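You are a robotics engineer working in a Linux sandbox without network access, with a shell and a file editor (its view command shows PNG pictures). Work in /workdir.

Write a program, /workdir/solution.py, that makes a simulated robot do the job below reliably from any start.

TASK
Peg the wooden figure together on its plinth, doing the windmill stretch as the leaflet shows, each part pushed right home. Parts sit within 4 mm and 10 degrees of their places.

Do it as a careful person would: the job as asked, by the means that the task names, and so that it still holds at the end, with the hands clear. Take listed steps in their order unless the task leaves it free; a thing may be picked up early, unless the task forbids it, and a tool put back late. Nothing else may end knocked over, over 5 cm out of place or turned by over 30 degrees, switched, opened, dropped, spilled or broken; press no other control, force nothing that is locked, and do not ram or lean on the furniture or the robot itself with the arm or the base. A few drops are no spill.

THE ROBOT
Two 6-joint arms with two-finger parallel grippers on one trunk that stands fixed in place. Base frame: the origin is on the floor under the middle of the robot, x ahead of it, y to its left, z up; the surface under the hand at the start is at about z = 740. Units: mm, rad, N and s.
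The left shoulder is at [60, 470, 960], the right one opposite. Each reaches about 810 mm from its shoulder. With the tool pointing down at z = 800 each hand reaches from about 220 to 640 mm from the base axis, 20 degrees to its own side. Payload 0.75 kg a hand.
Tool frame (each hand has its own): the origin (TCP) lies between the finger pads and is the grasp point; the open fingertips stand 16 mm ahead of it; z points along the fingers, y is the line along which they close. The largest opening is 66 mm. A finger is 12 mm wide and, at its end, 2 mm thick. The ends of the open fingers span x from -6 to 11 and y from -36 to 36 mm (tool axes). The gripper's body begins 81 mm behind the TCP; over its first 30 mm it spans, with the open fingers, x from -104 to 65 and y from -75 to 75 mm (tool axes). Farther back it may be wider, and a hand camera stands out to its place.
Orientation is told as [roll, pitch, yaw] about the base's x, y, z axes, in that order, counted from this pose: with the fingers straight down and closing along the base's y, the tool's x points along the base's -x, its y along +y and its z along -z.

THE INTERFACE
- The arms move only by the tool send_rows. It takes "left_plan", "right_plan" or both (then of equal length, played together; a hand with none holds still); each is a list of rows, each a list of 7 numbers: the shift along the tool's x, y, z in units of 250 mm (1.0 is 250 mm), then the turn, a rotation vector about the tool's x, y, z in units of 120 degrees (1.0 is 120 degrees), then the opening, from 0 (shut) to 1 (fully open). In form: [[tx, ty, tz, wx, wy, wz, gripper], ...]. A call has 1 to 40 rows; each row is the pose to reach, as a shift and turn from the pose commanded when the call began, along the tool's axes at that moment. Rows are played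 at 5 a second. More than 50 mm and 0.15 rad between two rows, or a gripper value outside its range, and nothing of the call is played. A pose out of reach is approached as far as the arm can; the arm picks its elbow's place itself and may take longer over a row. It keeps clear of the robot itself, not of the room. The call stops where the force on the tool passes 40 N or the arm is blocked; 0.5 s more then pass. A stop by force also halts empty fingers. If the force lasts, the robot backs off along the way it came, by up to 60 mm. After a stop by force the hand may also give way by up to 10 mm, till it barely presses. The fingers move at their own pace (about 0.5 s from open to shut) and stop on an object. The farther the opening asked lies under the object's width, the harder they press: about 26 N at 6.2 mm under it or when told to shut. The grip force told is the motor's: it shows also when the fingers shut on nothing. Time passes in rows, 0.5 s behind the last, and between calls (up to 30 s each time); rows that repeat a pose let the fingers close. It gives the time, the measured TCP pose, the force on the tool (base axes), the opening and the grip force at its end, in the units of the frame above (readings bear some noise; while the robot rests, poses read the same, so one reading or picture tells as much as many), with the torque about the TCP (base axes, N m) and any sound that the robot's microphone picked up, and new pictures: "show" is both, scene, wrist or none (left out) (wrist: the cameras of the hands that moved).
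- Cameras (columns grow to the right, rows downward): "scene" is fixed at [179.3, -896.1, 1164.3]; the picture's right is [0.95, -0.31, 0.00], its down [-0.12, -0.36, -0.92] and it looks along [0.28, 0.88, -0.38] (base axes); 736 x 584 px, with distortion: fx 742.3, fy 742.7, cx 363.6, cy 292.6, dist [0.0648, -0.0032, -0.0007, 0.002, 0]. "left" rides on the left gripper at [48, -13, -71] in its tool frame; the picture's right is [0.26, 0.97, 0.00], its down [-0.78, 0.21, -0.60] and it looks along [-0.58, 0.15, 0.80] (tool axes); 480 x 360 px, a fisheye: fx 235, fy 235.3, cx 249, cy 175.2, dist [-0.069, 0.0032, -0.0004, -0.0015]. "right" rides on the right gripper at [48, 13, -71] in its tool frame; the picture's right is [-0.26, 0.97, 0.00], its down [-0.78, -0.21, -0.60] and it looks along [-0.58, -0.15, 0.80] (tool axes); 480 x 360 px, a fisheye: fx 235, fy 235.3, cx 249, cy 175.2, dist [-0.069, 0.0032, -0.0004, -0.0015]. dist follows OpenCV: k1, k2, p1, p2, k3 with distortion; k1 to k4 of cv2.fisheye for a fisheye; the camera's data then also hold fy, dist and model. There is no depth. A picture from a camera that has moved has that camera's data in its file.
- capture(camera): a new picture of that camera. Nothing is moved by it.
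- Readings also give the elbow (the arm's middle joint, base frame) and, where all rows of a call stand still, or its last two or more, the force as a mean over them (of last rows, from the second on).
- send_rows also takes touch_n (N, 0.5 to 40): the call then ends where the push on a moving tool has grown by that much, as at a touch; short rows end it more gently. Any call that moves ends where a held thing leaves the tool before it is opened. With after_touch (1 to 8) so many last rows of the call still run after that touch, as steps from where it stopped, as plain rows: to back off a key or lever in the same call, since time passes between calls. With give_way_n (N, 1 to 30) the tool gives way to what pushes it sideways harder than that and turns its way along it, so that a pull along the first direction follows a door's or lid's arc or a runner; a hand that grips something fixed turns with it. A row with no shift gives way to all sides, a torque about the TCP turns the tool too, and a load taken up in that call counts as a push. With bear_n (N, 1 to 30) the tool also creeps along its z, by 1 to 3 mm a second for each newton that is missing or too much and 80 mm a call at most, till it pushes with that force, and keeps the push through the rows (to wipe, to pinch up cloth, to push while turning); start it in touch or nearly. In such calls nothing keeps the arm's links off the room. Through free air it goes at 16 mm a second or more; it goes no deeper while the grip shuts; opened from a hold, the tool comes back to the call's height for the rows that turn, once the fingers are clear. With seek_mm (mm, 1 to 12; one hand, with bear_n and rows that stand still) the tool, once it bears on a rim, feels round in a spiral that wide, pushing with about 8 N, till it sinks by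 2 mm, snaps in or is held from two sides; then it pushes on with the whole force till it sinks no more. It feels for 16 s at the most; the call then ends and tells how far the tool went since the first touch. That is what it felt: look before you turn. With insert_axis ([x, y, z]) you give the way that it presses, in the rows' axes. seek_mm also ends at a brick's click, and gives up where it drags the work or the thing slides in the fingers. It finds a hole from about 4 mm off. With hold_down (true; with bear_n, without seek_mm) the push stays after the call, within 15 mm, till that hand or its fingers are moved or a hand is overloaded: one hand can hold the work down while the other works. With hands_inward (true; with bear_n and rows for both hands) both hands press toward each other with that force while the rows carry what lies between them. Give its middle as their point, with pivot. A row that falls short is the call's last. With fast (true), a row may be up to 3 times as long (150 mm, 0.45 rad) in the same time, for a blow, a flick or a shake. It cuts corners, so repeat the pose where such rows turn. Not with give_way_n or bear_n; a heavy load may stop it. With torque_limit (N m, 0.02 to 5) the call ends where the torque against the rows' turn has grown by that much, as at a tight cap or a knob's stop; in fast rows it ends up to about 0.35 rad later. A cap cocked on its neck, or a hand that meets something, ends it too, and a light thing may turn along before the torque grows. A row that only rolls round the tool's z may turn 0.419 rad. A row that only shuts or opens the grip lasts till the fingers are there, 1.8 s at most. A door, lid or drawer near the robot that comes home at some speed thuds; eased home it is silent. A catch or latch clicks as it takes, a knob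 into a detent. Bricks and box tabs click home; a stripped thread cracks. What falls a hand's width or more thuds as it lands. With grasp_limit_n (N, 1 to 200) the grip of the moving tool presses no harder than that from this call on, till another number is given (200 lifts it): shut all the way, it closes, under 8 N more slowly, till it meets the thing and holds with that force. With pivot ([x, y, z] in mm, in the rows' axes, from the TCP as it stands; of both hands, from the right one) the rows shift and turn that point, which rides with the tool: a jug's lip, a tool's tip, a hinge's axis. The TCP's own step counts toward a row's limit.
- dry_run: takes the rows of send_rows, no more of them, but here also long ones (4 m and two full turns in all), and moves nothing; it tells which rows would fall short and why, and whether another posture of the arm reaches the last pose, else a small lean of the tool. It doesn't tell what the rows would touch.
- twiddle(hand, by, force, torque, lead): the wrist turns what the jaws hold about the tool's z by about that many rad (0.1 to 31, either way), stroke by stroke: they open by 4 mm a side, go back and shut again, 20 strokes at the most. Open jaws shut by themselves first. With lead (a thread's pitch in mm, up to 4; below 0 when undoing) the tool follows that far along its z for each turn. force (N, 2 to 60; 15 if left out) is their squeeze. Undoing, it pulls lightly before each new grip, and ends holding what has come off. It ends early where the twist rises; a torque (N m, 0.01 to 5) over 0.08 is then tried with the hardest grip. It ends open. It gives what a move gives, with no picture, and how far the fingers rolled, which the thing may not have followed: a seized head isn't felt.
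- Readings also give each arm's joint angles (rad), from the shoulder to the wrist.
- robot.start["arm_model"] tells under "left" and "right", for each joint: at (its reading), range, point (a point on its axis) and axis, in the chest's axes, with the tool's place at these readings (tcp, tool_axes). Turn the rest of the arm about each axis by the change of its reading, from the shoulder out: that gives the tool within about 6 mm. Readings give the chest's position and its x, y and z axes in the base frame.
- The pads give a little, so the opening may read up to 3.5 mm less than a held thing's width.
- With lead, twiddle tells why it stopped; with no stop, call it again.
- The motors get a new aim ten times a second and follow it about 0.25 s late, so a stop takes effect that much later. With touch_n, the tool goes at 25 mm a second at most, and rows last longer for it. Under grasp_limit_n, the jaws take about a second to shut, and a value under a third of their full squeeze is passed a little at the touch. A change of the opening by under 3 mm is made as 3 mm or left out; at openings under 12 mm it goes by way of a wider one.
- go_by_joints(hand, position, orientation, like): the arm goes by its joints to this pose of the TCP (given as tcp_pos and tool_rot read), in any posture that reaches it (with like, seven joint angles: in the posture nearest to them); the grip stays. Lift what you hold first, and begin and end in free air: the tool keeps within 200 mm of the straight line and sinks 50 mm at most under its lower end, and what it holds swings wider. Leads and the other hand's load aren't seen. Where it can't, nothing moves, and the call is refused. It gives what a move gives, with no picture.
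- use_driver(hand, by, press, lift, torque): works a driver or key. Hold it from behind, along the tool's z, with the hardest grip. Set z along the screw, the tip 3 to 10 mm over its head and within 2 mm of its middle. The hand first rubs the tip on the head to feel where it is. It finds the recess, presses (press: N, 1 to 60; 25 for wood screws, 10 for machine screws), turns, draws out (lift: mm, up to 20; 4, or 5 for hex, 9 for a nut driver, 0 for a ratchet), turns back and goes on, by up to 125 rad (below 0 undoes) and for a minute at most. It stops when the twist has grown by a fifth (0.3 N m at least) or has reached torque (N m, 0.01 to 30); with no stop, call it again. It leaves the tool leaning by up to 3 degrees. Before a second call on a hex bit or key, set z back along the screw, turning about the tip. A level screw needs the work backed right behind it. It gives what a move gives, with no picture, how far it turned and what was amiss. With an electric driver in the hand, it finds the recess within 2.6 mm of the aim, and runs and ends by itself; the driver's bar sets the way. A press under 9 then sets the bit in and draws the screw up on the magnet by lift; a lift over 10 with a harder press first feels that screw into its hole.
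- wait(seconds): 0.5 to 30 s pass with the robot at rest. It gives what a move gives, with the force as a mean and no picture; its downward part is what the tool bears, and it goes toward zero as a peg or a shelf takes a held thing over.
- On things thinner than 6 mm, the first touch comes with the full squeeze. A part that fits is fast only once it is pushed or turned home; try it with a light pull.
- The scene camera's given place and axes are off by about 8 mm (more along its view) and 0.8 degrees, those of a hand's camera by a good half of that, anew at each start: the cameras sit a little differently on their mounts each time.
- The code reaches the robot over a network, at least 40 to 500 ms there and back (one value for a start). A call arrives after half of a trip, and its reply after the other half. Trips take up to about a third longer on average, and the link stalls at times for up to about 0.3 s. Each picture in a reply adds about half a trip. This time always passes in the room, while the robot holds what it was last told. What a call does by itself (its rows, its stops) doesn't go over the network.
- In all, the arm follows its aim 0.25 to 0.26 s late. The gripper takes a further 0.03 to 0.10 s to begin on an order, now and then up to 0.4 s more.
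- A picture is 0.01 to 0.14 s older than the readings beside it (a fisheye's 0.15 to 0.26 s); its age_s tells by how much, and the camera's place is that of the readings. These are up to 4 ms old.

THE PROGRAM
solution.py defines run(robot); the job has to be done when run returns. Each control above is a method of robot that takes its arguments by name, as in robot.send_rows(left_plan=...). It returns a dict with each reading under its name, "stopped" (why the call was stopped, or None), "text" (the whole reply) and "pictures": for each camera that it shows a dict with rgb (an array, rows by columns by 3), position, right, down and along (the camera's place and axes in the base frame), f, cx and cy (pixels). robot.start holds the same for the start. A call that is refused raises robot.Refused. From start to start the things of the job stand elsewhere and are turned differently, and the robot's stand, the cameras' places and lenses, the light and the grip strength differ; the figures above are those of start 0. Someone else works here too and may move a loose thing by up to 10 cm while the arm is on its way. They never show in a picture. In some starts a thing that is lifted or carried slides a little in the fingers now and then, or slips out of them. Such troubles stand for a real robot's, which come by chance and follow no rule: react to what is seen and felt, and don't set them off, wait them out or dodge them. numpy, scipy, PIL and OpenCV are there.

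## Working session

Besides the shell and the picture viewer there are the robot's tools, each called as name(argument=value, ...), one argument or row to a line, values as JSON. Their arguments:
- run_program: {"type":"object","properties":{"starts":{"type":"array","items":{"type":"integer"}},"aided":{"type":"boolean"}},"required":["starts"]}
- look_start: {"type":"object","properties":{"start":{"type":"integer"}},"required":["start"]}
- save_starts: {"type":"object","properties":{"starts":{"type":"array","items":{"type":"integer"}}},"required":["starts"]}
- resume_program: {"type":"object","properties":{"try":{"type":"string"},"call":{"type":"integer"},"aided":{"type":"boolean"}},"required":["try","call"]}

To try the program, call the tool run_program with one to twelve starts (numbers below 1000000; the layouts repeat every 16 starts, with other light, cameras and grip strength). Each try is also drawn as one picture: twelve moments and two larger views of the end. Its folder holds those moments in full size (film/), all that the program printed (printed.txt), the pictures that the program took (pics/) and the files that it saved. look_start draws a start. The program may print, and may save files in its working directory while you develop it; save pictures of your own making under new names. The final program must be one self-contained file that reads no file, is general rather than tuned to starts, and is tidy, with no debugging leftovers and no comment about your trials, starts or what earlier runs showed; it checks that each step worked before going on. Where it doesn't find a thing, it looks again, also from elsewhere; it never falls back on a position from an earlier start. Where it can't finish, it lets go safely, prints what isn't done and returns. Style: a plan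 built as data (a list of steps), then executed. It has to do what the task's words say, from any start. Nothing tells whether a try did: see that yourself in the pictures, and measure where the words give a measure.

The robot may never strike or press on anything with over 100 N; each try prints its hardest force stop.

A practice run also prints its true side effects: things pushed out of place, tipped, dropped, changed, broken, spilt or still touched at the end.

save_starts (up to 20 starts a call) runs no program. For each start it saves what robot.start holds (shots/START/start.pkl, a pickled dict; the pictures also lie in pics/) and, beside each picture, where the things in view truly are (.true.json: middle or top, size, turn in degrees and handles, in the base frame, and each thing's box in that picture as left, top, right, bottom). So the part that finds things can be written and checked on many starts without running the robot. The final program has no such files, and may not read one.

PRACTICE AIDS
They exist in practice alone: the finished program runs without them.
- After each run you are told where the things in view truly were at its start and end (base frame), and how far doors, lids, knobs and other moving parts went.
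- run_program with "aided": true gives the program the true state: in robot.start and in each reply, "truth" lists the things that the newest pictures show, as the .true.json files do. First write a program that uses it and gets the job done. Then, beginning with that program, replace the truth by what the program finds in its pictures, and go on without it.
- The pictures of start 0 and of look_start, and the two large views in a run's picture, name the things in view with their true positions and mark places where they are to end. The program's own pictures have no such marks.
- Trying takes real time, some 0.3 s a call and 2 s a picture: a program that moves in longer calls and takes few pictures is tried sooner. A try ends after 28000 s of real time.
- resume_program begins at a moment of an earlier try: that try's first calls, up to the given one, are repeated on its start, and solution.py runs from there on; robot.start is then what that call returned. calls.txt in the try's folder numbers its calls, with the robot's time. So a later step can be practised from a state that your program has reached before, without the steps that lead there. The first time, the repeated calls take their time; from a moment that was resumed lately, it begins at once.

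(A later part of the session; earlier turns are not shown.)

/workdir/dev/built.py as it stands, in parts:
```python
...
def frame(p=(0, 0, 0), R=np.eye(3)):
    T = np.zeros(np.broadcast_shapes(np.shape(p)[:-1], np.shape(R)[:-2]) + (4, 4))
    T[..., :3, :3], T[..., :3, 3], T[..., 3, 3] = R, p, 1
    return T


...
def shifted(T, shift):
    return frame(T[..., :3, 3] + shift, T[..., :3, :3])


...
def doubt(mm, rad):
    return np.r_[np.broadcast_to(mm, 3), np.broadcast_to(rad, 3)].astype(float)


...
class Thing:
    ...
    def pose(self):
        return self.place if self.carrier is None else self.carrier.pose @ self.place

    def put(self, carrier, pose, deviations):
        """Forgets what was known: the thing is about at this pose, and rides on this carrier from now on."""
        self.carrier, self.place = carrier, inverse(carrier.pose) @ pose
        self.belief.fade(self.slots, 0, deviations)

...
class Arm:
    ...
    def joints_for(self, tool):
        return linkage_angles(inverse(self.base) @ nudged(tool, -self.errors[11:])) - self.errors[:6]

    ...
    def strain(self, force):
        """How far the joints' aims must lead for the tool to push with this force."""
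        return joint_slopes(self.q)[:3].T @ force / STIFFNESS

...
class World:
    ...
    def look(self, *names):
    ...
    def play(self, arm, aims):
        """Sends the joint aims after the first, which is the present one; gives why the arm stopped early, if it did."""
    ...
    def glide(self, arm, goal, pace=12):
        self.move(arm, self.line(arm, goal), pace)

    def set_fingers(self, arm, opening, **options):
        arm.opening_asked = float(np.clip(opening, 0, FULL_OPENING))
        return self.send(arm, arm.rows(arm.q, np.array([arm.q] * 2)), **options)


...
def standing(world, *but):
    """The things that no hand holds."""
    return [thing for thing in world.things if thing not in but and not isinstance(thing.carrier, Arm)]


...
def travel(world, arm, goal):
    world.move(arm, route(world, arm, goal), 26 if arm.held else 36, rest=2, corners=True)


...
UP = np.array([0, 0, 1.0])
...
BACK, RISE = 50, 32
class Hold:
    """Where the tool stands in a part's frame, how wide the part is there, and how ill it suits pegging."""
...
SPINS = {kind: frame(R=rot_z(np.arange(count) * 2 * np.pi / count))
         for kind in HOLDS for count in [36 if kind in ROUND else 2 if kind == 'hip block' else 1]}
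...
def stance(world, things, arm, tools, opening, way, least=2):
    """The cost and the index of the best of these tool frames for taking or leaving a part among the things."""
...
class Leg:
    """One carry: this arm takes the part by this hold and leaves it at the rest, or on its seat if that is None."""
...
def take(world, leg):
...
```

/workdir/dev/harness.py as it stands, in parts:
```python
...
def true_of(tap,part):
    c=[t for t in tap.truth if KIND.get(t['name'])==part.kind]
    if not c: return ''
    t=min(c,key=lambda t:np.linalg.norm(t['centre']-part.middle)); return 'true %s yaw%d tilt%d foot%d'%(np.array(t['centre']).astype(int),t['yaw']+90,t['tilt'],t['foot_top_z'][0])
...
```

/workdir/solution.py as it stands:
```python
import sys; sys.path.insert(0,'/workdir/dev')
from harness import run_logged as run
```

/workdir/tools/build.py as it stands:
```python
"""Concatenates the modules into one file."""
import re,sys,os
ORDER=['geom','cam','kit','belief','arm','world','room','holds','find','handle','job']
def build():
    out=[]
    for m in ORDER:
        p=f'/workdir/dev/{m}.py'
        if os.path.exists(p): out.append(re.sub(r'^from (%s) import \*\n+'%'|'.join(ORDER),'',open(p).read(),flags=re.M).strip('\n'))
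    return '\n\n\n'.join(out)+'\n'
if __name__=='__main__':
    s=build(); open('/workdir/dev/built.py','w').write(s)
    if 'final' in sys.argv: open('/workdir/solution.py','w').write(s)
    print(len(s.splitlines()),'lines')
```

```bash
cd /workdir && cat dev/find.py
```

```text
from holds import *

# ---------------------------------------------------------------- finding the board

BOARD_TOP = 749


def guess_board(views):
    """The rough frame of the kit board: a green oblong with the plinth's black mat on it, and how well it fits."""
    cell, height = 6, 18
    x, y = np.meshgrid(np.arange(-50, 1050, cell), np.arange(-800, 800, cell), indexing='ij')
    maps = []
    for colour, z in ((GREEN, 0), (BLACK, height)):
        points = np.dstack([x, y, np.full(x.shape, BOARD_TOP + z)])
        cells = [(view, view.cells(view.project(points))) for view in views]
        votes = sum((2 * view.chance[colour][at] - 1) * view.clear[at] for view, at in cells)
        maps.append((votes / np.maximum(1, sum(view.clear[at] for view, at in cells)) ** 0.5).astype(np.float32))
    offsets = np.dstack(np.meshgrid(*[np.arange(-68, 69) * cell] * 2, indexing='ij'))
    best = -np.inf, None
    for yaw in np.radians(np.arange(-180, 180, 5)):
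        local = offsets @ rot_z(yaw)[:2, :2]
        beyond = (np.abs(local - BOARD_MIDDLE) - BOARD_HALF).max(-1)
        mat, plinth = (np.abs(local) < (85, 65)).all(-1), (np.abs(local) < (100, 80)).all(-1)
        green = np.where(beyond < 0, 1 - 2.0 * plinth, -0.5 * (beyond < 45))
        fit = (cv2.filter2D(maps[0], -1, green, borderType=cv2.BORDER_CONSTANT)
               + cv2.filter2D(maps[1], -1, 2.0 * mat, borderType=cv2.BORDER_CONSTANT)) / (np.abs(green).sum() + 2 * mat.sum())
        at = np.unravel_index(np.argmax(fit), fit.shape)
        if fit[at] > best[0]:
            best = fit[at], frame([x[at], y[at], BOARD_TOP], rot_z(yaw))
    return best


# ---------------------------------------------------------------- finding the parts

STANDING = doubt([2.5, 2.5, 0.3], [0.004, 0.004, 0.08])
# How surely a part must have been seen: from afar, after one closer look, and after two.
SURE = (1.15, 1.0, 0.85)
SPECKS = {kind: SHAPES[kind].specks(64) for kind in HOLDS}
PAINTS = {kind: [colour for colour in TINTS if (colours == colour).mean() > 0.2] for kind, (_, _, colours) in SPECKS.items()}


class Clues:
    """How much each pixel of some views speaks for a part of each colour, given the things that are known."""

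    def __init__(self, world, views, known):
        self.views, self.maps = views, []
        for view in views:
            gain, free = 2 * view.akin - 1, view.clear.astype(np.float32)
            for thing in known:
                if thing is world.board or not view.covers(thing):
                    continue
                inside = np.zeros_like(view.clear)
                hull = cv2.convexHull(np.rint(view.project(carry(thing.pose, SKINS[thing.kind]))).astype(np.int32))
                cv2.fillConvexPoly(inside, hull, 1)
                inside = cv2.dilate(inside, np.ones((3, 3))) > 0
                if thing is world.plinth:
                    own = view.chance[[BLACK, BROWN, HAIR]][:, inside].sum(0)
                    gain[:, inside] = np.where(gain[:, inside] > 0, gain[:, inside] * (1 - own), gain[:, inside])
                else:
                    free[inside] *= np.clip(1 - 1.3 * view.akin[PAINTS[thing.kind] + [WOOD]][:, inside].max(0), 0, 1)
            self.maps.append((gain * free, free))

    def hint(self, kind, points):
        """How much the views agree that these points lie inside such a part."""
        votes = 0
        for view, (gain, _) in zip(self.views, self.maps):
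            votes = votes + gain[PAINTS[kind]].max(0)[view.cells(view.project(points))]
        return votes

    def fit(self, kind, poses):
        """For each pose, up to 1: how well the part's colours fill its outline and end there."""
        points, normals, colours = SPECKS[kind]
        points, normals = carry(poses, points), normals @ np.swapaxes(poses[:, :3, :3], 1, 2)
        total, seen = 0, 0.4
        for view, (gain, free) in zip(self.views, self.maps):
            eye = view.pose[:3, 3]
            pixel = np.linalg.norm(points[:, :1] - eye, axis=-1) / view.focal[0]
            facing = (unit(eye - points) * normals).sum(-1)
            share = np.where(facing > -0.1, 0.4 + facing, 0)
            share /= share.sum(1, keepdims=True)
            rim = np.maximum(0, 0.4 - np.abs(facing))
            inner = view.cells(view.project(points - normals * (0.5 + pixel)[..., None]))
            outer = view.cells(view.project(points + normals * (2 + 1.5 * pixel)[..., None]))
            spill = (rim * np.maximum(gain[(colours, *outer)], 0)).sum(1) / (rim.sum(1) + 0.1)
            weight = np.minimum(1, 1.2 / pixel[:, 0])
            total = total + weight * ((share * gain[(colours, *inner)]).sum(1) - 0.8 * spill)
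            seen = seen + weight * (share * free[inner]).sum(1)
        return total / seen


def grounded(kind, places):
    """The places, in the board's frame, raised or lowered till the part touches the table, the board or the plinth."""
    points = carry(places, SPECKS[kind][0])
    on_board = (np.abs(points[..., :2] - BOARD_MIDDLE) < BOARD_HALF).all(-1)
    on_plinth = (np.abs(points[..., :2]) < (88, 68)).all(-1)
    ground = np.where(on_plinth, 18, np.where(on_board, 0, -BOARD_THICKNESS))
    return shifted(places, (ground - points[..., 2]).max(1)[:, None] * UP)


def jostled(kind, poses, mm, rad, rng):
    """The poses, shifted and turned at random about the part's middle."""
    middles = carry(poses, SHAPES[kind].centre)
    R = Rotation.from_rotvec(rng.normal(size=middles.shape) * rad).as_matrix() @ poses[:, :3, :3]
    return frame(middles + rng.normal(size=middles.shape) * mm - R @ SHAPES[kind].centre, R)


def distinct(kind, poses, fits, count, apart):
    """Indices of the best poses, no two of them alike."""
    marks = carry(poses, [(0, 0, 0), (0, 0, 50), (0, 0, 0) if kind in ROUND else (40, 0, 0)]).reshape(len(poses), -1)
    chosen, fits = [], fits.copy()
    while len(chosen) < count and np.isfinite(fits.max()):
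        chosen.append(np.argmax(fits))
        fits[np.linalg.norm(marks - marks[chosen[-1]], axis=1) < apart] = -np.inf
    return chosen


def guess_places(world, clues, kind):
    """A few likely poses of such a part, standing or lying anywhere on or beside the board."""
    rng, shape, count = world.rng, SHAPES[kind], 3000
    postures = np.array([np.eye(3)] * 5 + [RESTS[kind][:3, :3], rot_x(np.pi)]
                        + [rot(angle) for rot in (rot_x, rot_y) for angle in (-np.pi / 2, np.pi / 2)])
    heights = np.array([-((shape.points - shape.centre) @ R[2]).min() for R in postures])
    spots = np.dstack(np.meshgrid(np.arange(-230, 310, 6), np.arange(-450, 451, 6), 0)) + heights[:, None, None, None] * UP
    points = carry(world.board.pose, spots.reshape(-1, 3))
    hints = np.where(points[:, 0] > STAND_FRONT + 30, clues.hint(kind, points), 0).reshape(spots.shape[:-1])
    odds = np.maximum(hints, 0.01).astype(float) ** 3
    odds /= ndimage.gaussian_filter(odds.mean(0), 5) ** 0.6 + 0.01
    picked = np.unravel_index(rng.choice(odds.size, count, p=odds.ravel() / odds.sum()), odds.shape)
    R = rot_z(rng.uniform(0, 2 * np.pi, count)) @ postures[picked[0]]
    places = grounded(kind, frame(spots[picked] - R @ shape.centre, R))
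    for keep, size in ((40, 1), (24, 0.7), (14, 0.5), (8, 0.35), (6, 0.25), (4, 0.15), (3, 0)):
        places = places[distinct(kind, places, clues.fit(kind, world.board.pose @ places), keep, 25)]
        if size:
            many = np.repeat(places, 500 // len(places), 0)
            rad = size * np.where(rng.random((len(many), 1)) < 0.5, (0, 0, 0.5), (0.3, 0.3, 0.3))
            places = np.concatenate([places, grounded(kind, jostled(kind, many, 6 * size, rad, rng))])
    return world.board.pose @ places


def trace_alone(views, kind, pose, deviations, known, reach=8):
    """Fits one part to the edges in views whose cameras are settled; gives its pose and the share of edges found."""
    belief, views = Belief(), [copy.copy(view) for view in views]
    for view in views:
        view.camera = Thing(belief, 'camera', view.pose, doubt(0.3, 0.001))
    part = Thing(belief, kind, pose, deviations)
    traces = belief.absorb(views, [part], [*known, part], reach)
    return part.pose, sum(trace.matches() for trace in traces) / (sum(len(trace.points) for trace in traces) + 15)


def refit(world, views, part):
    """Seeks a part close to its believed pose, and, if held, swung about the fingertips; gives its pose and its share of edges."""
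    known = [thing for thing in world.things if thing is not part]
    clues, poses = Clues(world, views, known), part.pose[None]
    for size in (1, 0.6, 0.4, 0.25, 0.15):
        many = np.repeat(poses, 600 // len(poses), 0)
        poses = np.concatenate([poses, jostled(part.kind, many, 6 * size, 0.2 * size, world.rng)])
        poses = poses[distinct(part.kind, poses, clues.fit(part.kind, poses), 5, 6)]
    guesses = [part.pose, *poses]
    if isinstance(part.carrier, Arm):
        swung = part.carrier.pose @ frame(TIP, rot_y(np.arange(-2, 2, 0.05))) @ frame(-TIP) @ part.place
        guesses.extend(swung[distinct(part.kind, swung, clues.fit(part.kind, swung), 6, 8)])
    return max([trace_alone(views, part.kind, guess, doubt(2.5, 0.06), known, 16) for guess in guesses], key=lambda found: found[1])


def find_part(world, views, kind, known):
    """The best pose for one more such part, how surely it was seen, and how far that pose may be off."""
    clues, found = Clues(world, views, known), []
    for guess in guess_places(world, clues, kind):
        pose, edges = trace_alone(views, kind, guess, doubt(3, 0.1), known)
        deviations, place = doubt(3, 0.08), inverse(world.board.pose) @ pose
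        if place[2, 2] > 0.97 and abs(place[2, 3]) < 6:
            upright = frame(place[:3, 3] * (1, 1, 0), rot_z(np.arctan2(place[1, 0], place[0, 0])))
            standing_pose, standing_edges = trace_alone(views, kind, world.board.pose @ upright, STANDING, known)
            if standing_edges > 0.9 * edges:
                pose, edges, deviations = standing_pose, standing_edges, STANDING
        found.append((edges + clues.fit(kind, pose[None])[0], pose, deviations))
    return max(found, key=lambda each: each[0])


# ---------------------------------------------------------------- looking about


def park(world, arm):
    """Takes the arm aside, to where it hides least of the board from the scene camera."""
    if arm.parked is None:
        spots = np.array([(x, arm.side * y, z) for x, y in ((290, 470), (280, 560), (240, 630), (280, 380)) for z in (1040, 1130)])
        postures = arm.joints_for(frame(spots, DOWN))
        centres, radii = arm.balls(postures, FULL_OPENING)
        eye = world.cameras['scene'].pose[:3, 3]
        targets = [(x, y, z) for x in (-100, 25, 150) for y in (-250, -100, 0, 100, 250) for z in (20, 20 + 200 * (y == 0))]
        rays, centres = unit(carry(world.board.pose, targets) - eye), centres[:, radii > 0] - eye
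        hidden = (np.linalg.norm(np.cross(centres[:, :, None], rays), axis=-1) < radii[radii > 0, None]).any(1).sum(1)
        arm.parked = postures[np.argmin(hidden + 0.3 * np.arange(len(spots)) + 99 * (joint_margin(postures) < 0))]
    if way_length(arm.q, arm.parked) > 40:
        travel(world, arm, arm.parked)


def vantage(world, arm, target, earlier, far):
    """A posture from which the hand's camera sees the target from about this far, and from a new side."""
    heading, slant, reach = (a.ravel() for a in np.meshgrid(np.radians(np.arange(0, 360, 15)), np.radians([15, 28, 40, 50]),
                                                            np.array([0.85, 1, 1.2]) * far))
    ways = (rot_z(heading) @ rot_y(-slant)) @ -UP
    R = rot_z(heading) @ rot_y(0.3 - slant) @ DOWN
    eyes = target - ways * reach[:, None]
    postures = arm.joints_for(frame(eyes - R @ arm.camera.place[:3, 3], R))
    novelty = np.full(len(ways), 0.7)
    for eye in earlier:
        novelty = np.minimum(novelty, np.linalg.norm(ways - unit(target - eye), axis=1))
    costs = (way_length(arm.q, postures) / 4000 + np.abs(reach / far - 1) / 2 + np.abs(slant - 0.6) / 3
             + np.abs(postures[:, [3, 5]]).sum(1) / 12 - novelty)
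    usable = np.flatnonzero(joint_margin(postures) > 0.05)
    for i in usable[np.argsort(costs[usable])]:
        if room_of(world, arm, postures[i:i + 1])[0] >= ROOMY:
            return postures[i]
    return None


def look_over(world, arm, targets, far=360, earlier=()):
    """Views of each of these places from the hand's camera; the belief is corrected by what they show."""
    views = []
    arm.opening_asked = FULL_OPENING
    for target in targets:
        posture = vantage(world, arm, target, [view.pose[:3, 3] for view in [*earlier, *views]], far)
        if posture is not None:
            travel(world, arm, posture)
            views += world.look(arm.hand)
    return views


def locate(world, kind, views, sweeps):
    """Adds one more part of this kind to the world; looks closer at what may be one, and then at the sweeps."""
    sweeps, visited = list(sweeps), []
    while True:
        sure, pose, deviations = find_part(world, views, kind, standing(world))
        middle = carry(pose, SHAPES[kind].centre)
        visits = sum(np.linalg.norm(middle - place) < 50 for place in visited)
        if sure > SURE[min(visits, 2)]:
            return world.add(kind, world.board, pose, deviations)
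        if sure > 0.6 and visits < 2 and len(visited) < 6:
            visited.append(middle)
            target, far = middle, 240
        elif sweeps:
            target, far = carry(world.board.pose, sweeps.pop(0)), 320
        else:
            return None
        arm = min(world.arms.values(), key=lambda each: np.linalg.norm(each.shoulder - target))
        park(world, world.other(arm))
        views += look_over(world, arm, [target], far, views)


SWEEPS = [(x, y, 20) for x in (-110, 130) for y in (-230, 0, 230)] + [(0, -380, 10), (0, 380, 10)]
# The parts of the kit, the large ones first, so that none is taken for a smaller one.
STOCK = ['trunk', 'hip block', 'pegged arm', 'wristband arm', 'thigh', 'thigh', 'shin', 'shin', 'head', 'shoe', 'shoe']


def missing(world):
    kinds = list(STOCK)
    for thing in world.things[2:]:
        kinds.remove(thing.kind)
    return kinds


def take_stock(world, views, near=None):
    """Finds the parts whose places are not known, looking near this point of the board first."""
    sweeps = SWEEPS if near is None else sorted(SWEEPS, key=lambda sweep: np.linalg.norm(sweep - near))
    for kind in missing(world):
        sure, pose, deviations = find_part(world, views, kind, standing(world))
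        if sure > SURE[0]:
            world.add(kind, world.board, pose, deviations)
    for kind in missing(world):
        locate(world, kind, views, sweeps)


def find_board(world):
    """Finds the board and the plinth; where the first pictures do not show them, from other places."""
    pictures = world.robot.start['pictures']
    for y in (250, 450, 120, None):
        views = [world.view(name, pictures.get(name)) for name in world.cameras]
        fit, pose = guess_board(views)
        if fit > 0.25:
            world.board = world.add('board', None, pose, doubt([18, 18, 3], [1e-4, 1e-4, 0.05]))
            world.plinth = world.add('plinth', world.board, pose, doubt([2, 2, 0.1], [1e-4, 1e-4, 0.02]))
            return world.absorb(views, 30)
        if y is None:
            raise Trouble('the kit board is not to be seen')
        for arm in world.arms.values():
            world.glide(arm, frame([290, arm.side * y, 1080], DOWN), 30)
        pictures = {}


def survey(world):
    """Looks the board over with every camera and finds the parts."""
    for arm in world.arms.values():
        world.find_fingers(arm)
    find_board(world)
    views = []
    for arm in world.arms.values():
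        park(world, world.other(arm))
        views += look_over(world, arm, carry(world.board.pose, [(x, arm.side * y, 20) for x, y in ((-40, 190), (50, 190), (-30, 0))]))
    park(world, arm)
    views += world.look('scene')
    for name, camera in world.cameras.items():
        world.greens[name] = np.median([view.green for view in views if view.camera is camera], 0)
    take_stock(world, views)
```

View /workdir/start0/pics/000_scene.png

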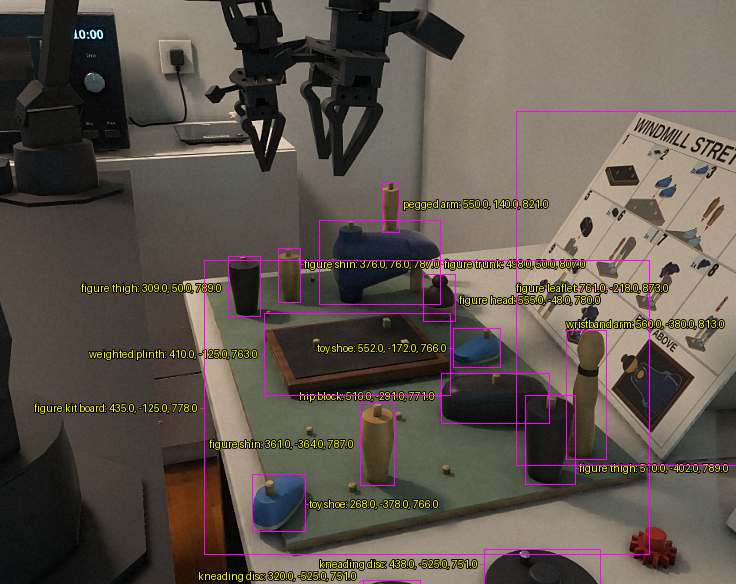

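```bash
cd /workdir && ls runs/020_start18 | head -30; ls runs/020_start18/ov | tail -40 | tr '\n' ' '; ls runs/020_start18/film; cat tools/mont.py; cat tools/brief.py; cat tools/moves.py
```

```text
calls.txt
ck_314.pkl
ck_354.pkl
ck_390.pkl
ck_469.pkl
ck_498.pkl
ck_570.pkl
ck_571.pkl
film
film.png
log.pkl
notes.txt
ov
pics
printed.txt
solution.py
views.pkl
482_0.jpg 485_0.jpg 485_1.jpg 487_0.jpg 489_0.jpg 494_0.jpg 494_1.jpg 498_0.jpg 498_1.jpg 499_0.jpg 501_0.jpg 503_0.jpg 505_0.jpg 507_0.jpg 509_0.jpg 512_0.jpg 516_0.jpg 520_0.jpg 520_1.jpg 522_0.jpg 524_0.jpg 531_0.jpg 531_1.jpg 534_0.jpg 536_0.jpg 538_0.jpg 540_0.jpg 547_0.jpg 547_1.jpg 550_0.jpg 552_0.jpg 554_0.jpg 556_0.jpg 558_0.jpg 560_0.jpg 562_0.jpg 569_0.jpg 569_1.jpg 571_0.jpg 572_0.jpg 00_461s.png
01_496s.png
02_513s.png
03_551s.png
04_590s.png
05_606s.png
06_629s.png
07_652s.png
08_663s.png
09_704s.png
10_775s.png
11_814s.png
import sys,glob
from PIL import Image, ImageDraw
def mont(files,out,cols=3,scale=1.0,rot=False):
    ims=[Image.open(f).convert('RGB') for f in files]
    if rot: ims=[i.rotate(180) for i in ims]
    w=int(max(i.width for i in ims)*scale);h=int(max(i.height for i in ims)*scale)
    rows=(len(ims)+cols-1)//cols
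    M=Image.new('RGB',(w*cols,h*rows))
    for k,(i,f) in enumerate(zip(ims,files)):
        j=i.resize((int(i.width*scale),int(i.height*scale)),Image.LANCZOS)
        ImageDraw.Draw(j).text((3,3),f.split('/')[-1],fill=(255,255,0))
        M.paste(j,((k%cols)*w,(k//cols)*h))
    M.save(out)
if __name__=='__main__':
    out,cols,scale,rot=sys.argv[1:5]
    mont(sys.argv[5:],out,int(cols),float(scale),rot=='1')
"""brief.py RUN [from to]: the notes without the routine looks."""
import sys,re,glob
d=sorted(glob.glob(f'/workdir/runs/{sys.argv[1]}*'))[0]
L=open(d+'/notes.txt').read().split('\n')
lo,hi=(int(sys.argv[2]),int(sys.argv[3])) if len(sys.argv)>3 else (0,1e9)
n=0
for i,l in enumerate(L):
    m=re.match(r'\[(\d+)\]',l)
    if m: n=int(m[1])
    if not lo<=n<=hi: continue
    nxt=L[i+1] if i+1<len(L) else ''
    if 'all' not in sys.argv and ' look ' in l and ' look ' in nxt: continue
    if ' - bring' in l or ' - let go' in l: continue
    l=re.sub(r'mid\[[^]]*\] ?','',l) if 'mid' not in sys.argv else l
    if ' press ' in l: l=re.sub(r' grip\[[^]]*\]','',l)
    print(re.sub(r'\[ ','[',re.sub(r' +',' ',l))[:230])
"""moves.py RUN: when things truly moved (aided runs)."""
import sys,glob,pickle,numpy as np
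for d in sorted(glob.glob(f'/workdir/runs/{sys.argv[1]}*')):
    L=pickle.load(open(d+'/log.pkl','rb')); last={}
    for i,(n,k,r) in enumerate(L):
        for t in r.get('truth') or []:
            if len(sys.argv)>2 and not any(a in t['name'] for a in sys.argv[2:]): continue
            key=t.get('id',t['name']); c=np.array(t['centre'])
            if key in last and np.linalg.norm(c-last[key][1])>2.5: print(d[-8:],key,last[key][0],'->',i,last[key][1],c,'tilt',t['tilt'])
            if key not in last or np.linalg.norm(c-last[key][1])>2.5: last[key]=[i,c]
            else: last[key][0]=i
```

```bash
cd /workdir && R=runs/020_start18; python3 tools/mont.py /tmp/m.png 2 0.8 0 $R/ov/520_0.jpg $R/ov/520_1.jpg $R/ov/524_0.jpg $R/ov/531_1.jpg; python3 tools/moves.py 020 plinth trunk head hip; python3 tools/brief.py 020 516 540 all mid | cut -c1-200
```

```text
_start18 figure trunk 327 -> 328 [498.   0. 807.] [499.   1. 819.] tilt 1
_start18 figure trunk 328 -> 329 [499.   1. 819.] [495.  -3. 826.] tilt 1
_start18 figure trunk 330 -> 331 [495.  -3. 826.] [ 401. -177. 1002.] tilt 1
_start18 figure trunk 333 -> 334 [ 401. -177. 1002.] [ 405. -177.  982.] tilt 1
_start18 figure trunk 335 -> 336 [ 405. -177.  982.] [ 403. -176.  974.] tilt 0
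_start18 figure trunk 341 -> 342 [ 403. -176.  974.] [ 405. -175.  960.] tilt 0
_start18 hip block 347 -> 348 [ 466. -175.  949.] [ 446. -175.  949.] tilt 7
_start18 figure trunk 347 -> 348 [ 405. -175.  960.] [ 382. -173.  960.] tilt 1
_start18 figure trunk 364 -> 365 [ 382. -173.  960.] [ 381. -174.  965.] tilt 1
_start18 figure trunk 365 -> 366 [ 381. -174.  965.] [ 381. -173.  970.] tilt 1
_start18 figure trunk 366 -> 367 [ 381. -173.  970.] [ 381. -173.  988.] tilt 1
_start18 figure trunk 368 -> 369 [ 381. -173.  988.] [ 405. -176.  997.] tilt 0
_start18 figure trunk 371 -> 372 [ 405. -176.  997.] [ 406. -176.  984.] tilt 9
_start18 hip block 373 -> 374 [ 446. -175.  949.] [ 449. -175.  949.] tilt 6
_start18 figure trunk 373 -> 374 [ 406. -176.  984.] [ 423. -334.  827.] tilt 21
_start18 figure trunk 376 -> 377 [ 423. -334.  827.] [ 426. -334.  801.] tilt 28
_start18 figure trunk 378 -> 379 [ 426. -334.  801.] [ 423. -334.  796.] tilt 28
_start18 figure trunk 381 -> 382 [ 423. -334.  796.] [ 424. -336.  789.] tilt 29
_start18 figure trunk 400 -> 401 [ 424. -336.  789.] [ 426. -336.  795.] tilt 29
_start18 figure trunk 401 -> 402 [ 426. -336.  795.] [ 424. -336.  819.] tilt 30
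_start18 figure trunk 403 -> 404 [ 424. -336.  819.] [ 404. -176.  994.] tilt 1
_start18 figure trunk 406 -> 407 [ 404. -176.  994.] [ 404. -176.  981.] tilt 0
_start18 figure trunk 411 -> 412 [ 404. -176.  981.] [ 403. -175.  977.] tilt 9
_start18 hip block 423 -> 424 [ 449. -175.  949.] [ 453. -174.  949.] tilt 5
_start18 figure trunk 429 -> 430 [ 403. -175.  977.] [ 401. -173.  976.] tilt 4
_start18 figure trunk 434 -> 435 [ 401. -173.  976.] [ 404. -175.  979.] tilt 0
_start18 hip block 436 -> 437 [ 453. -174.  949.] [ 456. -176.  950.] tilt 4
_start18 hip block 445 -> 446 [ 456. -176.  950.] [ 471. -176.  950.] tilt 2
_start18 figure trunk 445 -> 446 [ 404. -175.  979.] [ 410. -176.  966.] tilt 5
_start18 hip block 446 -> 447 [ 471. -176.  950.] [ 476. -177.  950.] tilt 5
_start18 figure trunk 446 -> 447 [ 410. -176.  966.] [ 415. -177.  966.] tilt 5
_start18 hip block 447 -> 448 [ 476. -177.  950.] [ 480. -180.  950.] tilt 6
_start18 figure trunk 447 -> 448 [ 415. -177.  966.] [ 420. -179.  966.] tilt 6
_start18 hip block 448 -> 449 [ 480. -180.  950.] [ 484. -179.  950.] tilt 6
_start18 figure trunk 448 -> 449 [ 420. -179.  966.] [ 424. -179.  966.] tilt 6
_start18 hip block 452 -> 453 [ 484. -179.  950.] [ 487. -182.  950.] tilt 8
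_start18 figure trunk 452 -> 453 [ 424. -179.  966.] [ 428. -181.  970.] tilt 6
_start18 hip block 453 -> 454 [ 487. -182.  950.] [ 466. -176.  950.] tilt 0
_start18 figure trunk 453 -> 454 [ 428. -181.  970.] [ 407. -177.  966.] tilt 5
_start18 figure trunk 455 -> 456 [ 407. -177.  966.] [ 404. -175.  979.] tilt 1
_start18 figure trunk 458 -> 459 [ 404. -175.  979.] [ 404. -176.  975.] tilt 1
_start18 figure trunk 461 -> 462 [ 404. -176.  975.] [ 405. -175.  960.] tilt 0
_start18 figure head 512 -> 513 [ 549. -166.  780.] [ 548. -167.  785.] tilt 1
_start18 figure head 513 -> 514 [ 548. -167.  785.] [ 550. -167.  793.] tilt 0
_start18 figure head 514 -> 515 [ 550. -167.  793.] [ 548. -167.  809.] tilt 0
_start18 figure head 516 -> 517 [ 548. -167.  809.] [ 309. -203. 1161.] tilt 85
_start18 figure head 517 -> 518 [ 309. -203. 1161.] [ 267. -176.  958.] tilt 91
_start18 figure head 520 -> 521 [ 267. -176.  958.] [ 285. -175.  959.] tilt 89
_start18 figure head 522 -> 523 [ 285. -175.  959.] [ 290. -175.  957.] tilt 89
_start18 hip block 524 -> 525 [ 466. -176.  950.] [ 482. -175.  950.] tilt 6
_start18 figure trunk 524 -> 525 [ 405. -175.  960.] [ 422. -174.  962.] tilt 0
_start18 figure head 524 -> 525 [ 290. -175.  957.] [ 307. -174.  958.] tilt 89
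_start18 hip block 526 -> 527 [ 482. -175.  950.] [ 486. -175.  949.] tilt 7
_start18 figure trunk 526 -> 527 [ 422. -174.  962.] [ 427. -175.  962.] tilt 0
_start18 figure head 526 -> 527 [ 307. -174.  958.] [ 312. -175.  960.] tilt 89
_start18 figure head 527 -> 528 [ 312. -175.  960.] [ 317. -177.  962.] tilt 90
_start18 hip block 528 -> 529 [ 486. -175.  949.] [ 489. -174.  950.] tilt 7
_start18 hip block 531 -> 532 [ 489. -174.  950.] [ 465. -175.  949.] tilt 0
_start18 figure trunk 531 -> 532 [ 427. -175.  962.] [ 404. -175.  960.] tilt 0
_start18 figure head 531 -> 532 [ 317. -177.  962.] [ 285. -177.  966.] tilt 90
_start18 figure head 532 -> 533 [ 285. -177.  966.] [ 283. -174.  955.] tilt 89
_start18 figure head 534 -> 535 [ 283. -174.  955.] [ 290. -175.  955.] tilt 88
_start18 figure head 536 -> 537 [ 290. -175.  955.] [ 292. -175.  961.] tilt 89
_start18 figure head 538 -> 539 [ 292. -175.  961.] [ 292. -174.  955.] tilt 99
_start18 hip block 540 -> 541 [ 465. -175.  949.] [ 477. -175.  950.] tilt 4
_start18 figure trunk 540 -> 541 [ 404. -175.  960.] [ 417. -176.  961.] tilt 0
_start18 figure head 540 -> 541 [ 292. -174.  955.] [ 307. -174.  951.] tilt 109
_start18 hip block 542 -> 543 [ 477. -175.  950.] [ 482. -175.  950.] tilt 6
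_start18 figure trunk 542 -> 543 [ 417. -176.  961.] [ 422. -176.  962.] tilt 0
_start18 figure head 542 -> 543 [ 307. -174.  951.] [ 313. -177.  952.] tilt 109
_start18 figure trunk 543 -> 544 [ 422. -176.  962.] [ 425. -177.  962.] tilt 0
_start18 hip block 544 -> 545 [ 482. -175.  950.] [ 485. -175.  950.] tilt 7
_start18 figure head 544 -> 545 [ 313. -177.  952.] [ 316. -177.  950.] tilt 114
_start18 hip block 547 -> 548 [ 485. -175.  950.] [ 466. -175.  949.] tilt 0
_start18 figure trunk 547 -> 548 [ 425. -177.  962.] [ 404. -175.  960.] tilt 0
_start18 figure head 547 -> 548 [ 316. -177.  950.] [ 283. -178.  952.] tilt 112
_start18 figure head 548 -> 549 [ 283. -178.  952.] [ 281. -175.  957.] tilt 109
_start18 figure head 550 -> 551 [ 281. -175.  957.] [ 288. -175.  953.] tilt 109
_start18 figure head 552 -> 553 [ 288. -175.  953.] [ 290. -175.  956.] tilt 90
_start18 figure head 554 -> 555 [ 290. -175.  956.] [ 292. -176.  959.] tilt 90
_start18 figure head 556 -> 557 [ 292. -176.  959.] [ 293. -176.  953.] tilt 102
_start18 figure head 558 -> 559 [ 293. -176.  953.] [ 291. -176.  958.] tilt 91
_start18 figure trunk 560 -> 561 [ 404. -175.  960.] [ 407. -175.  960.] tilt 0
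_start18 figure head 560 -> 561 [ 291. -176.  958.] [ 294. -175.  954.] tilt 99
_start18 hip block 562 -> 563 [ 466. -175.  949.] [ 476. -175.  950.] tilt 4
_start18 figure trunk 562 -> 563 [ 407. -175.  960.] [ 416. -175.  961.] tilt 0
_start18 figure head 562 -> 563 [ 294. -175.  954.] [ 303. -173.  953.] tilt 102
_start18 hip block 563 -> 564 [ 476. -175.  950.] [ 481. -175.  950.] tilt 5
_start18 figure trunk 563 -> 564 [ 416. -175.  961.] [ 422. -177.  961.] tilt 0
_start18 figure head 563 -> 564 [ 303. -173.  953.] [ 309. -176.  953.] tilt 103
_start18 hip block 564 -> 565 [ 481. -175.  950.] [ 485. -174.  950.] tilt 6
_start18 figure trunk 564 -> 565 [ 422. -177.  961.] [ 426. -177.  962.] tilt 0
_start18 figure head 564 -> 565 [ 309. -176.  953.] [ 315. -179.  954.] tilt 104
_start18 hip block 565 -> 566 [ 485. -174.  950.] [ 489. -173.  949.] tilt 7
_start18 figure trunk 565 -> 566 [ 426. -177.  962.] [ 430. -178.  962.] tilt 0
_start18 figure head 565 -> 566 [ 315. -179.  954.] [ 320. -181.  955.] tilt 105
_start18 hip block 569 -> 570 [ 489. -173.  949.] [ 466. -175.  949.] tilt 0
_start18 figure trunk 569 -> 570 [ 430. -178.  962.] [ 404. -175.  960.] tilt 0
_start18 figure head 569 -> 570 [ 320. -181.  955.] [ 286. -182.  957.] tilt 104
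[516] look 41/46 head mid[555.1 -168.2 808.9] grip[0.8 0.3 0.5 -0. 0.4 0.7] true [548 -167 809] yaw218 tilt0 foot778 
[516] holds 41.4 grip [33.0, 33.3]
[520] look 28/43 15/20 head mid[274.1 -178.9 958.5] rel[1.8 -1.7 39.1 -2.5 -0.2 30.6] grip[1. 0.2 0.7 0.2 1. 0.3] true [267 -177 958] yaw7 tilt91 foot932 
[522] look 27/43 head mid[291.7 -176.8 959.1] rel[1.2 0.4 21.4 -0.1 -0.2 30.1] grip[1.1 0.2 0.5 0.3 1. 0.3] true [285 -175 959] yaw-6 tilt89 foot933 
[524] look 30/45 head mid[296.5 -177.3 957.4] rel[-0.7 0. 16.7 0.2 -0.3 30.2] grip[1.1 0.2 0.3 0.3 1. 0.1] true [290 -175 957] yaw-8 tilt89 foot931 
[525] press [0.2 0.8 -0.5] open 41.4 head mid[313.3 -175.9 959.2] rel[1.2 1.4 -0.2 -0.1 -0.2 29.7]
[526] press [0.7 0.8 -0.6] open 41.4 head mid[315.1 -176.1 959.9] rel[2.1 1.2 -2. -0.4 -0.4 29.9]
[527] press [-0.9 0.3 -0.8] open 41.4 head mid[318.8 -177.5 960.4] rel[2.8 -0.3 -5.7 -0.7 -0.1 30.1]
[528] press [-0.5 1.5 -0.1] open 41.4 head mid[323.3 -179.1 962.6] rel[5.3 -2. -10.1 -1.4 0.2 30.1]
[529] press [-0.6 0.9 0.1] open 41.4 head mid[323.6 -178.8 962.8] rel[5.5 -1.8 -10.5 -1.4 0.2 30.1]
[531] look 34/40 13/18 head mid[323.6 -179.1 962.7] rel[5.3 -2.2 -10.4 -1.3 0.9 29.9] grip[1.1 0.3 0.3 0.1 0.9 0.6] true [317 -176 962] yaw1 tilt90 foot937 BAD trunk:10/89 hip bl:3/34 pegged:6/61 wris
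[534] look 29/44 head mid[290. -176.8 956.8] rel[-1.2 0.9 23.2 -0.1 -0.3 30.5] grip[1.3 0.4 -0.1 0.1 1.1 0.6] true [283 -174 955] yaw-7 tilt89 foot930 
[536] look 26/44 head mid[296.8 -177.6 956.2] rel[-1.9 -0.1 16.4 0.1 0. 30.4] grip[1.2 0.3 -0.2 0.2 1.1 0.3] true [290 -175 955] yaw-8 tilt88 foot929 
[538] look 27/44 head mid[298.6 -177.5 962.1] rel[4.2 0. 14.6 -0.2 -0. 29.5] grip[1.3 0.3 -0.3 0.2 1.1 0.3] true [292 -175 961] yaw-8 tilt89 foot936 
[540] look 22/43 head mid[299.2 -176.9 957.7] rel[-0.3 0.6 14. -0.1 0. 30. ] grip[1.6 0.2 -0.3 0.2 1.2 0.2] true [292 -174 954] yaw41 tilt99 foot926 
```

View /tmp/m.png

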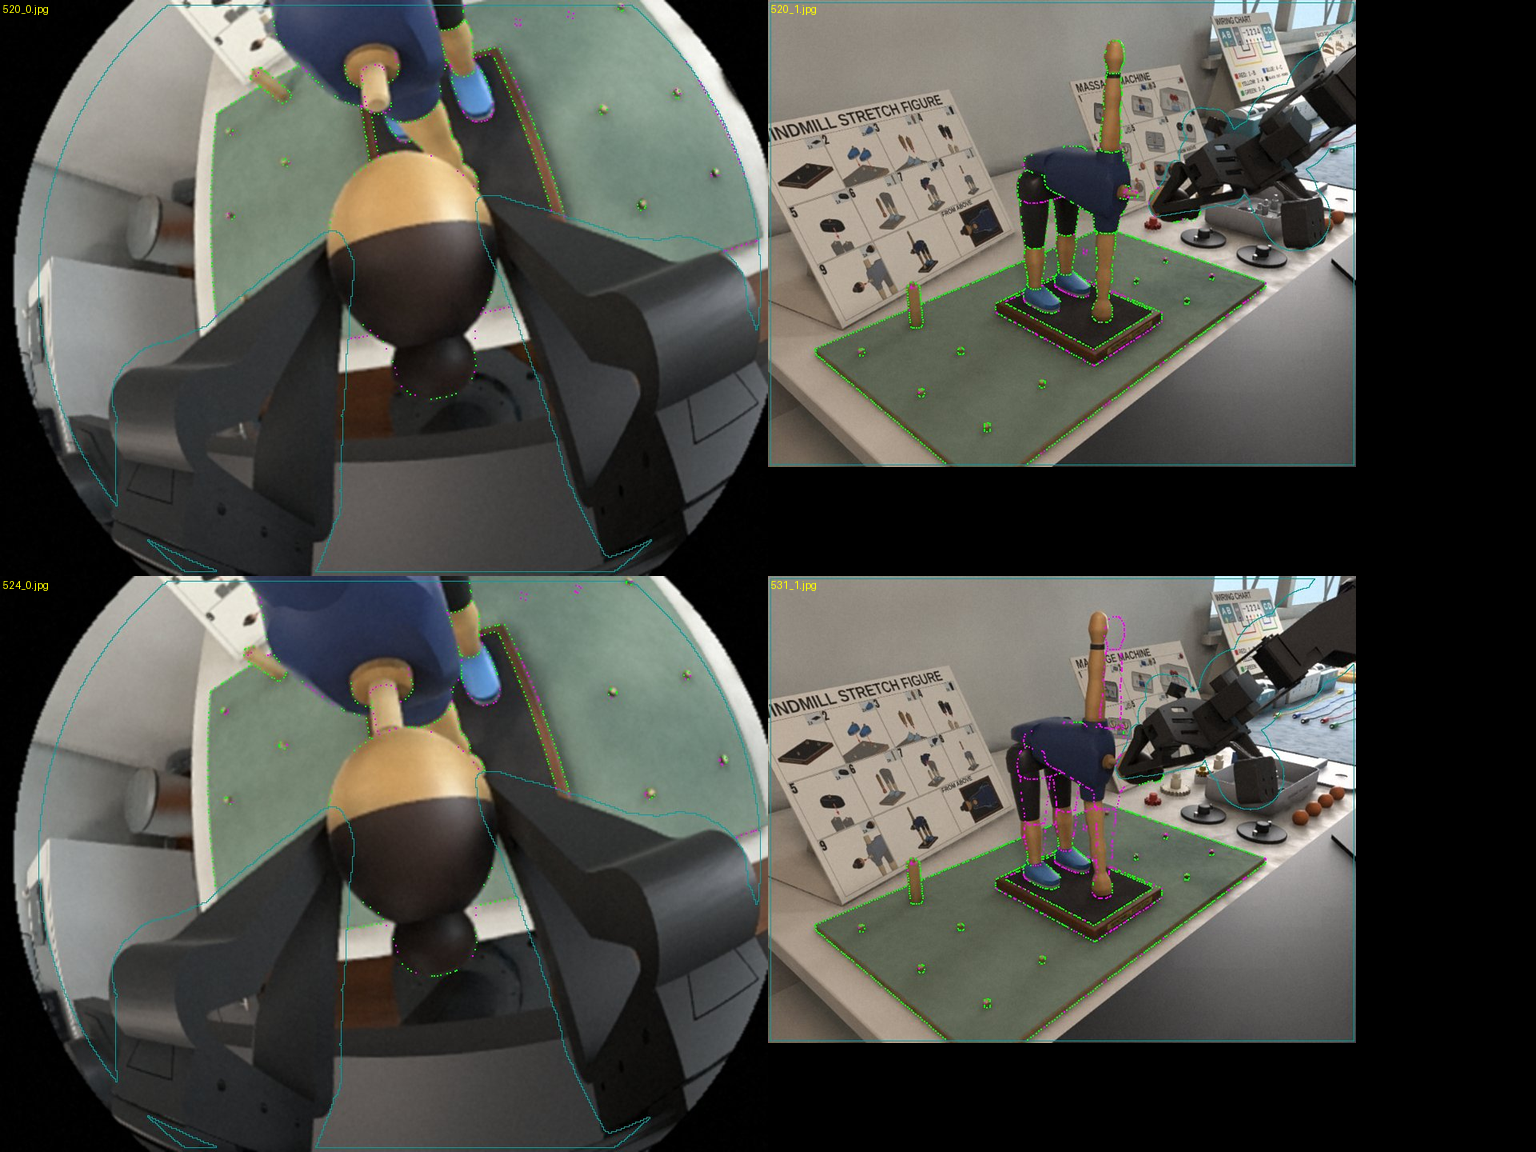

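```bash
cd /workdir
ls runs/016_start18/*.pkl | tr '\n' ' '; grep -n "== take" runs/016_start18/notes.txt | cut -c1-120; cat tools/hook_grip.py | head -30; grep -h TEXT runs/*/notes.txt | sed 's/^\[[0-9]*\]//' | cut -c1-150 | sort | uniq -c | sort -rn | head
```

```text
runs/016_start18/ck_018.pkl runs/016_start18/ck_054.pkl runs/016_start18/ck_095.pkl runs/016_start18/ck_127.pkl runs/016_start18/ck_156.pkl runs/016_start18/ck_188.pkl runs/016_start18/ck_219.pkl runs/016_start18/ck_247.pkl runs/016_start18/ck_279.pkl runs/016_start18/ck_314.pkl runs/016_start18/ck_329.pkl runs/016_start18/ck_345.pkl runs/016_start18/ck_361.pkl runs/016_start18/ck_377.pkl runs/016_start18/log.pkl runs/016_start18/views.pkl 26:[19] == take shoe right tilt 0  at (-2, 0, 16.5) t=40 -> seat
50:[55] == take shoe right tilt 0  at (-2, 0, 16.5) t=98 -> seat
75:[96] == take shin right tilt 45  at (0, 0, 46) t=152 -> seat
96:[128] == take shin left tilt 30  at (0, 0, 46) t=192 -> [371.8 -77.3 748.5]
115:[157] == take shin right tilt 45  at (0, 0, 46) t=234 -> seat
135:[189] == take thigh right tilt 45  at (0, 0, 48) t=286 -> seat
155:[220] == take thigh right tilt 45  at (0, 0, 48) t=336 -> seat
174:[248] == take hip block right tilt 0  at (0, 0, 19) t=377 -> seat
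194:[280] == take pegged arm left tilt 45  at (0, 0, 66) t=415 -> seat
216:[315] == take trunk right tilt 30  at (12, 0, 64) t=460 -> seat
223:[330] == take trunk right tilt 45  at (12, 0, 64) t=492 -> seat
231:[346] == take trunk right tilt 30 flip at (12, 0, 64) t=519 -> seat
238:[362] == take trunk right tilt 45 flip at (12, 0, 64) t=555 -> seat
245:[378] == take trunk right tilt 30  at (12, 0, 64) t=590 -> seat
part=world.loose('trunk')[0]
n=int(os.getcwd().split('start')[1])
def tr(): return [t for t in tap.truth if 'trunk' in t['name']][0]
arm=world.arms['left']; hold=Hold((14,0,56),61,30,0,0,0)
rests,hem=free_rests(world,standing(world,part),'trunk')
H=[Hold((14,0,60),61,t,0,0,0) for t in (60,45,30,15,0,-15,-30)]
c=np.array([np.minimum(reach_costs(arm,rests@h.tool,UP)[1],10) for h in H]).sum(0)+hem*3
best=[]
for i in np.argsort(c)[:40]:
    best.append((sum(min(20,stance(world,standing(world,part),arm,(rests[i]@h.tool)[None],66,UP)[0]) for h in H),i))
rest=rests[min(best)[1]]; tap.say('RESULT rest',min(best),rest[:3,3])
take(world,Leg(part,arm,hold,np.eye(4),None)); set_down(world,arm,rest)
tests=[(t,f,x,z) for x,z in ([(14,64),(14,48)] if n<32 else [(14,56),(20,58)]) for t,f in ((60,0),(45,0),(30,0),(15,0),(0,0),(-15,0),(-30,0),(30,1),(0,1))]
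for t,f,x,z in tests:
    hold=Hold((x,0,z),61,t,0,0,f); place=part.place.copy()
    if np.isinf(stance(world,standing(world,part),arm,(part.pose@hold.tool)[None],66,UP)[0]): continue
    try:
        B.RISE=16; z0=tr()['centre'][2]
        take(world,Leg(part,arm,hold,np.eye(4),None)); B.RISE=32
        res=[(200,0,tr()['tilt'])]; w=arm.opening; rise=tr()['centre'][2]-z0
        g=gap(part.place,inverse(hold.tool))
        for lim in (26,22,19,16,13,10,7):
            if res[-1][2]-res[0][2]>=3 or res[0][2]>35: break
            world.set_fingers(arm,0,grasp_limit_n=lim); r=world.set_fingers(arm,0); res.append((lim,r[arm.hand+'_grip_force'],tr()['tilt']))
        tap.say('RESULT',t,'f'*f,x,z,'w',w,'rise',rise,'g',g[:3],' '.join('%s:%d'%(a,c) for a,b,c in res),res[-1][1])
    except Trouble as e:
        B.RISE=32; tap.say('RESULT',t,'f'*f,x,z,'trouble',e,tr()['tilt'])
        if part not in world.things: world.things.append(part)
    if arm.held:
        world.glide(arm,(world.board.pose@place)@hold.tool@frame([0,0,-2]),3)
     15     TEXT ['stops so far: 1']
      1     TEXT ['stops so far: 1, the hardest at 40 N', 'stopped in row 3 (right hand): the force on the tool passed its limit at 40 N (the readings are fro
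      1     TEXT ['stops so far: 1', 'stopped in row 6 (right hand): the arm was blocked; the commanded pose is now the measured one']
      1     TEXT ['stops so far: 1', 'stopped in row 5 (right hand): the arm was blocked; the commanded pose is now the measured one']
      1     TEXT ['heard: thud']
```

```bash
cd /workdir && cat > dev/hook.py <<'E'
arm=world.arms['right']
shin=[p for s,p in job.built.items() if s.kind=='shin'][0]; shoe=[p for s,p in job.built.items() if s.kind=='shoe' and abs(s.place[1,3]-shin.place[1,3])<1][0]
def tr(): 
    world.look('scene'); return '| '+true_of(tap,shin)+' | '+true_of(tap,shoe)
seat=shin.pose; hold=Hold((0,0,46),31,30,0)
def grab():
    _,i=stance(world,standing(world,shin),arm,seat@SPINS['shin']@hold.tool,hold.opening,UP)
    take(world,Leg(shin,arm,hold,SPINS['shin'][i],None))
import built
def lift2(world,arm,h):
    f=arm.force; z=arm.pose[2,3]
    for k in range(1,8):
        world.glide(arm,shifted(arm.pose,1.5*UP),3); tap.say('RESULT lift %.1f'%(arm.pose[2,3]-z),arm.force-f,tr())
        if arm.pose[2,3]-z>5: break
built.lift=lift2
def cycle():
    grab(); tap.say('RESULT held',tr())
    world.set_fingers(arm,49); shin.put(world.plinth,seat,doubt(2,0.03)); arm.held=None; tap.say('RESULT opened',tr())
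    world.glide(arm,arm.pose@frame([0,0,-BACK])); tap.say('RESULT back',tr())
cycle()
tamp=Hold((0,0,66.2),14,0,0,pad=np.array([3.6,0,16])); arm.opening_asked=13
_,i=stance(world,standing(world,shin),arm,seat@SPINS['shin']@tamp.tool,13,UP); T=seat@SPINS['shin'][i]@tamp.tool
travel(world,arm,arm.joints_for(shifted(T,30*UP))); world.look('right')
for h in (16,14): world.glide(arm,shifted(shin.pose@SPINS['shin'][i]@tamp.tool,h*UP),5); world.look('right')
T=shin.pose@SPINS['shin'][i]@tamp.tool
f=arm.force; world.glide(arm,T,3); lead=arm.q+arm.slack
for F in (5,10,15,20,25,30,34,34):
    new=lead+0.9*arm.strain(-F*UP+(arm.force-f)); world.play(arm,np.array([lead,(lead+new)/2,new,new,new,new])); lead=new
    tap.say('RESULT tamp',F,arm.force-f,(arm.pose-T)[:3,3],tr())
world.play(arm,np.linspace(lead,arm.q+arm.slack,6)); world.glide(arm,shifted(T,40*UP),6); world.look('right')
cycle()
E
echo /workdir/runs/016_start18/ck_127.pkl > dev/resume.txt; python3 tools/build.py
```

```text
1856 lines
```

resume_program(
  try="016_start18",
  call=127,
  aided=true,
)

```text
start 18: the program ran to its end; ended at 210 s after 11 calls; force stops 0; side effects: fig shin r is still touched; picture: runs/021_start18/film.png
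truly, at the start (base frame, mm): toy shoe middle [361.0, -4.0, 766.0], turned 36.0 degrees; toy shoe middle [276.0, -243.0, 766.0], turned -169.0 degrees; figure shin middle [503.0, 110.0, 787.0], turned 5.0 degrees; figure shin middle [337.0, -311.0, 787.0], turned 165.0 degrees; figure thigh middle [392.0, 118.0, 789.0], turned 145.0 degrees; figure thigh middle [424.0, -465.0, 789.0], turned -139.0 degrees; hip block middle [549.0, -339.0, 771.0], turned -111.0 degrees; pegged arm middle [550.0, 90.0, 821.0], turned -90.0 degrees; figure trunk middle [498.0, 0.0, 807.0], turned -90.0 degrees; wristband arm middle [560.0, -430.0, 813.0], turned -90.0 degrees; figure head middle [549.0, -166.0, 780.0], turned 129.0 degrees; weighted plinth middle [410.0, -175.0, 763.0], turned -90.0 degrees; figure kit board middle [435.0, -175.0, 778.0], turned -90.0 degrees; kneading disc middle [320.0, -575.0, 751.0], turned -90.0 degrees; kneading disc middle [438.0, -575.0, 751.0], turned -90.0 degrees; idler gear middle [545.0, -560.0, 750.0], turned -90.0 degrees
truly, at the end (base frame, mm): toy shoe middle [451.0, -208.0, 784.0], turned -91.0 degrees; toy shoe middle [451.0, -142.0, 784.0], turned -90.0 degrees; figure shin middle [503.0, 110.0, 787.0], turned 5.0 degrees; figure shin middle [465.0, -142.0, 832.0], turned -158.0 degrees; figure thigh middle [392.0, 118.0, 789.0], turned 145.0 degrees; figure thigh middle [424.0, -465.0, 789.0], turned -139.0 degrees; hip block middle [549.0, -339.0, 771.0], turned -111.0 degrees; pegged arm middle [550.0, 90.0, 821.0], turned -90.0 degrees; figure trunk middle [498.0, 0.0, 807.0], turned -90.0 degrees; wristband arm middle [560.0, -430.0, 813.0], turned -90.0 degrees; figure head middle [549.0, -166.0, 780.0], turned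 129.0 degrees; weighted plinth middle [410.0, -175.0, 763.0], turned -90.0 degrees; figure kit board middle [435.0, -175.0, 778.0], turned -90.0 degrees; figure leaflet middle [767.0, -112.0, 873.0], turned -78.0 degrees; idler gear middle [545.0, -560.0, 750.0], turned -90.0 degrees; kneading disc middle [438.0, -575.0, 751.0], turned -90.0 degrees
FAILED
```

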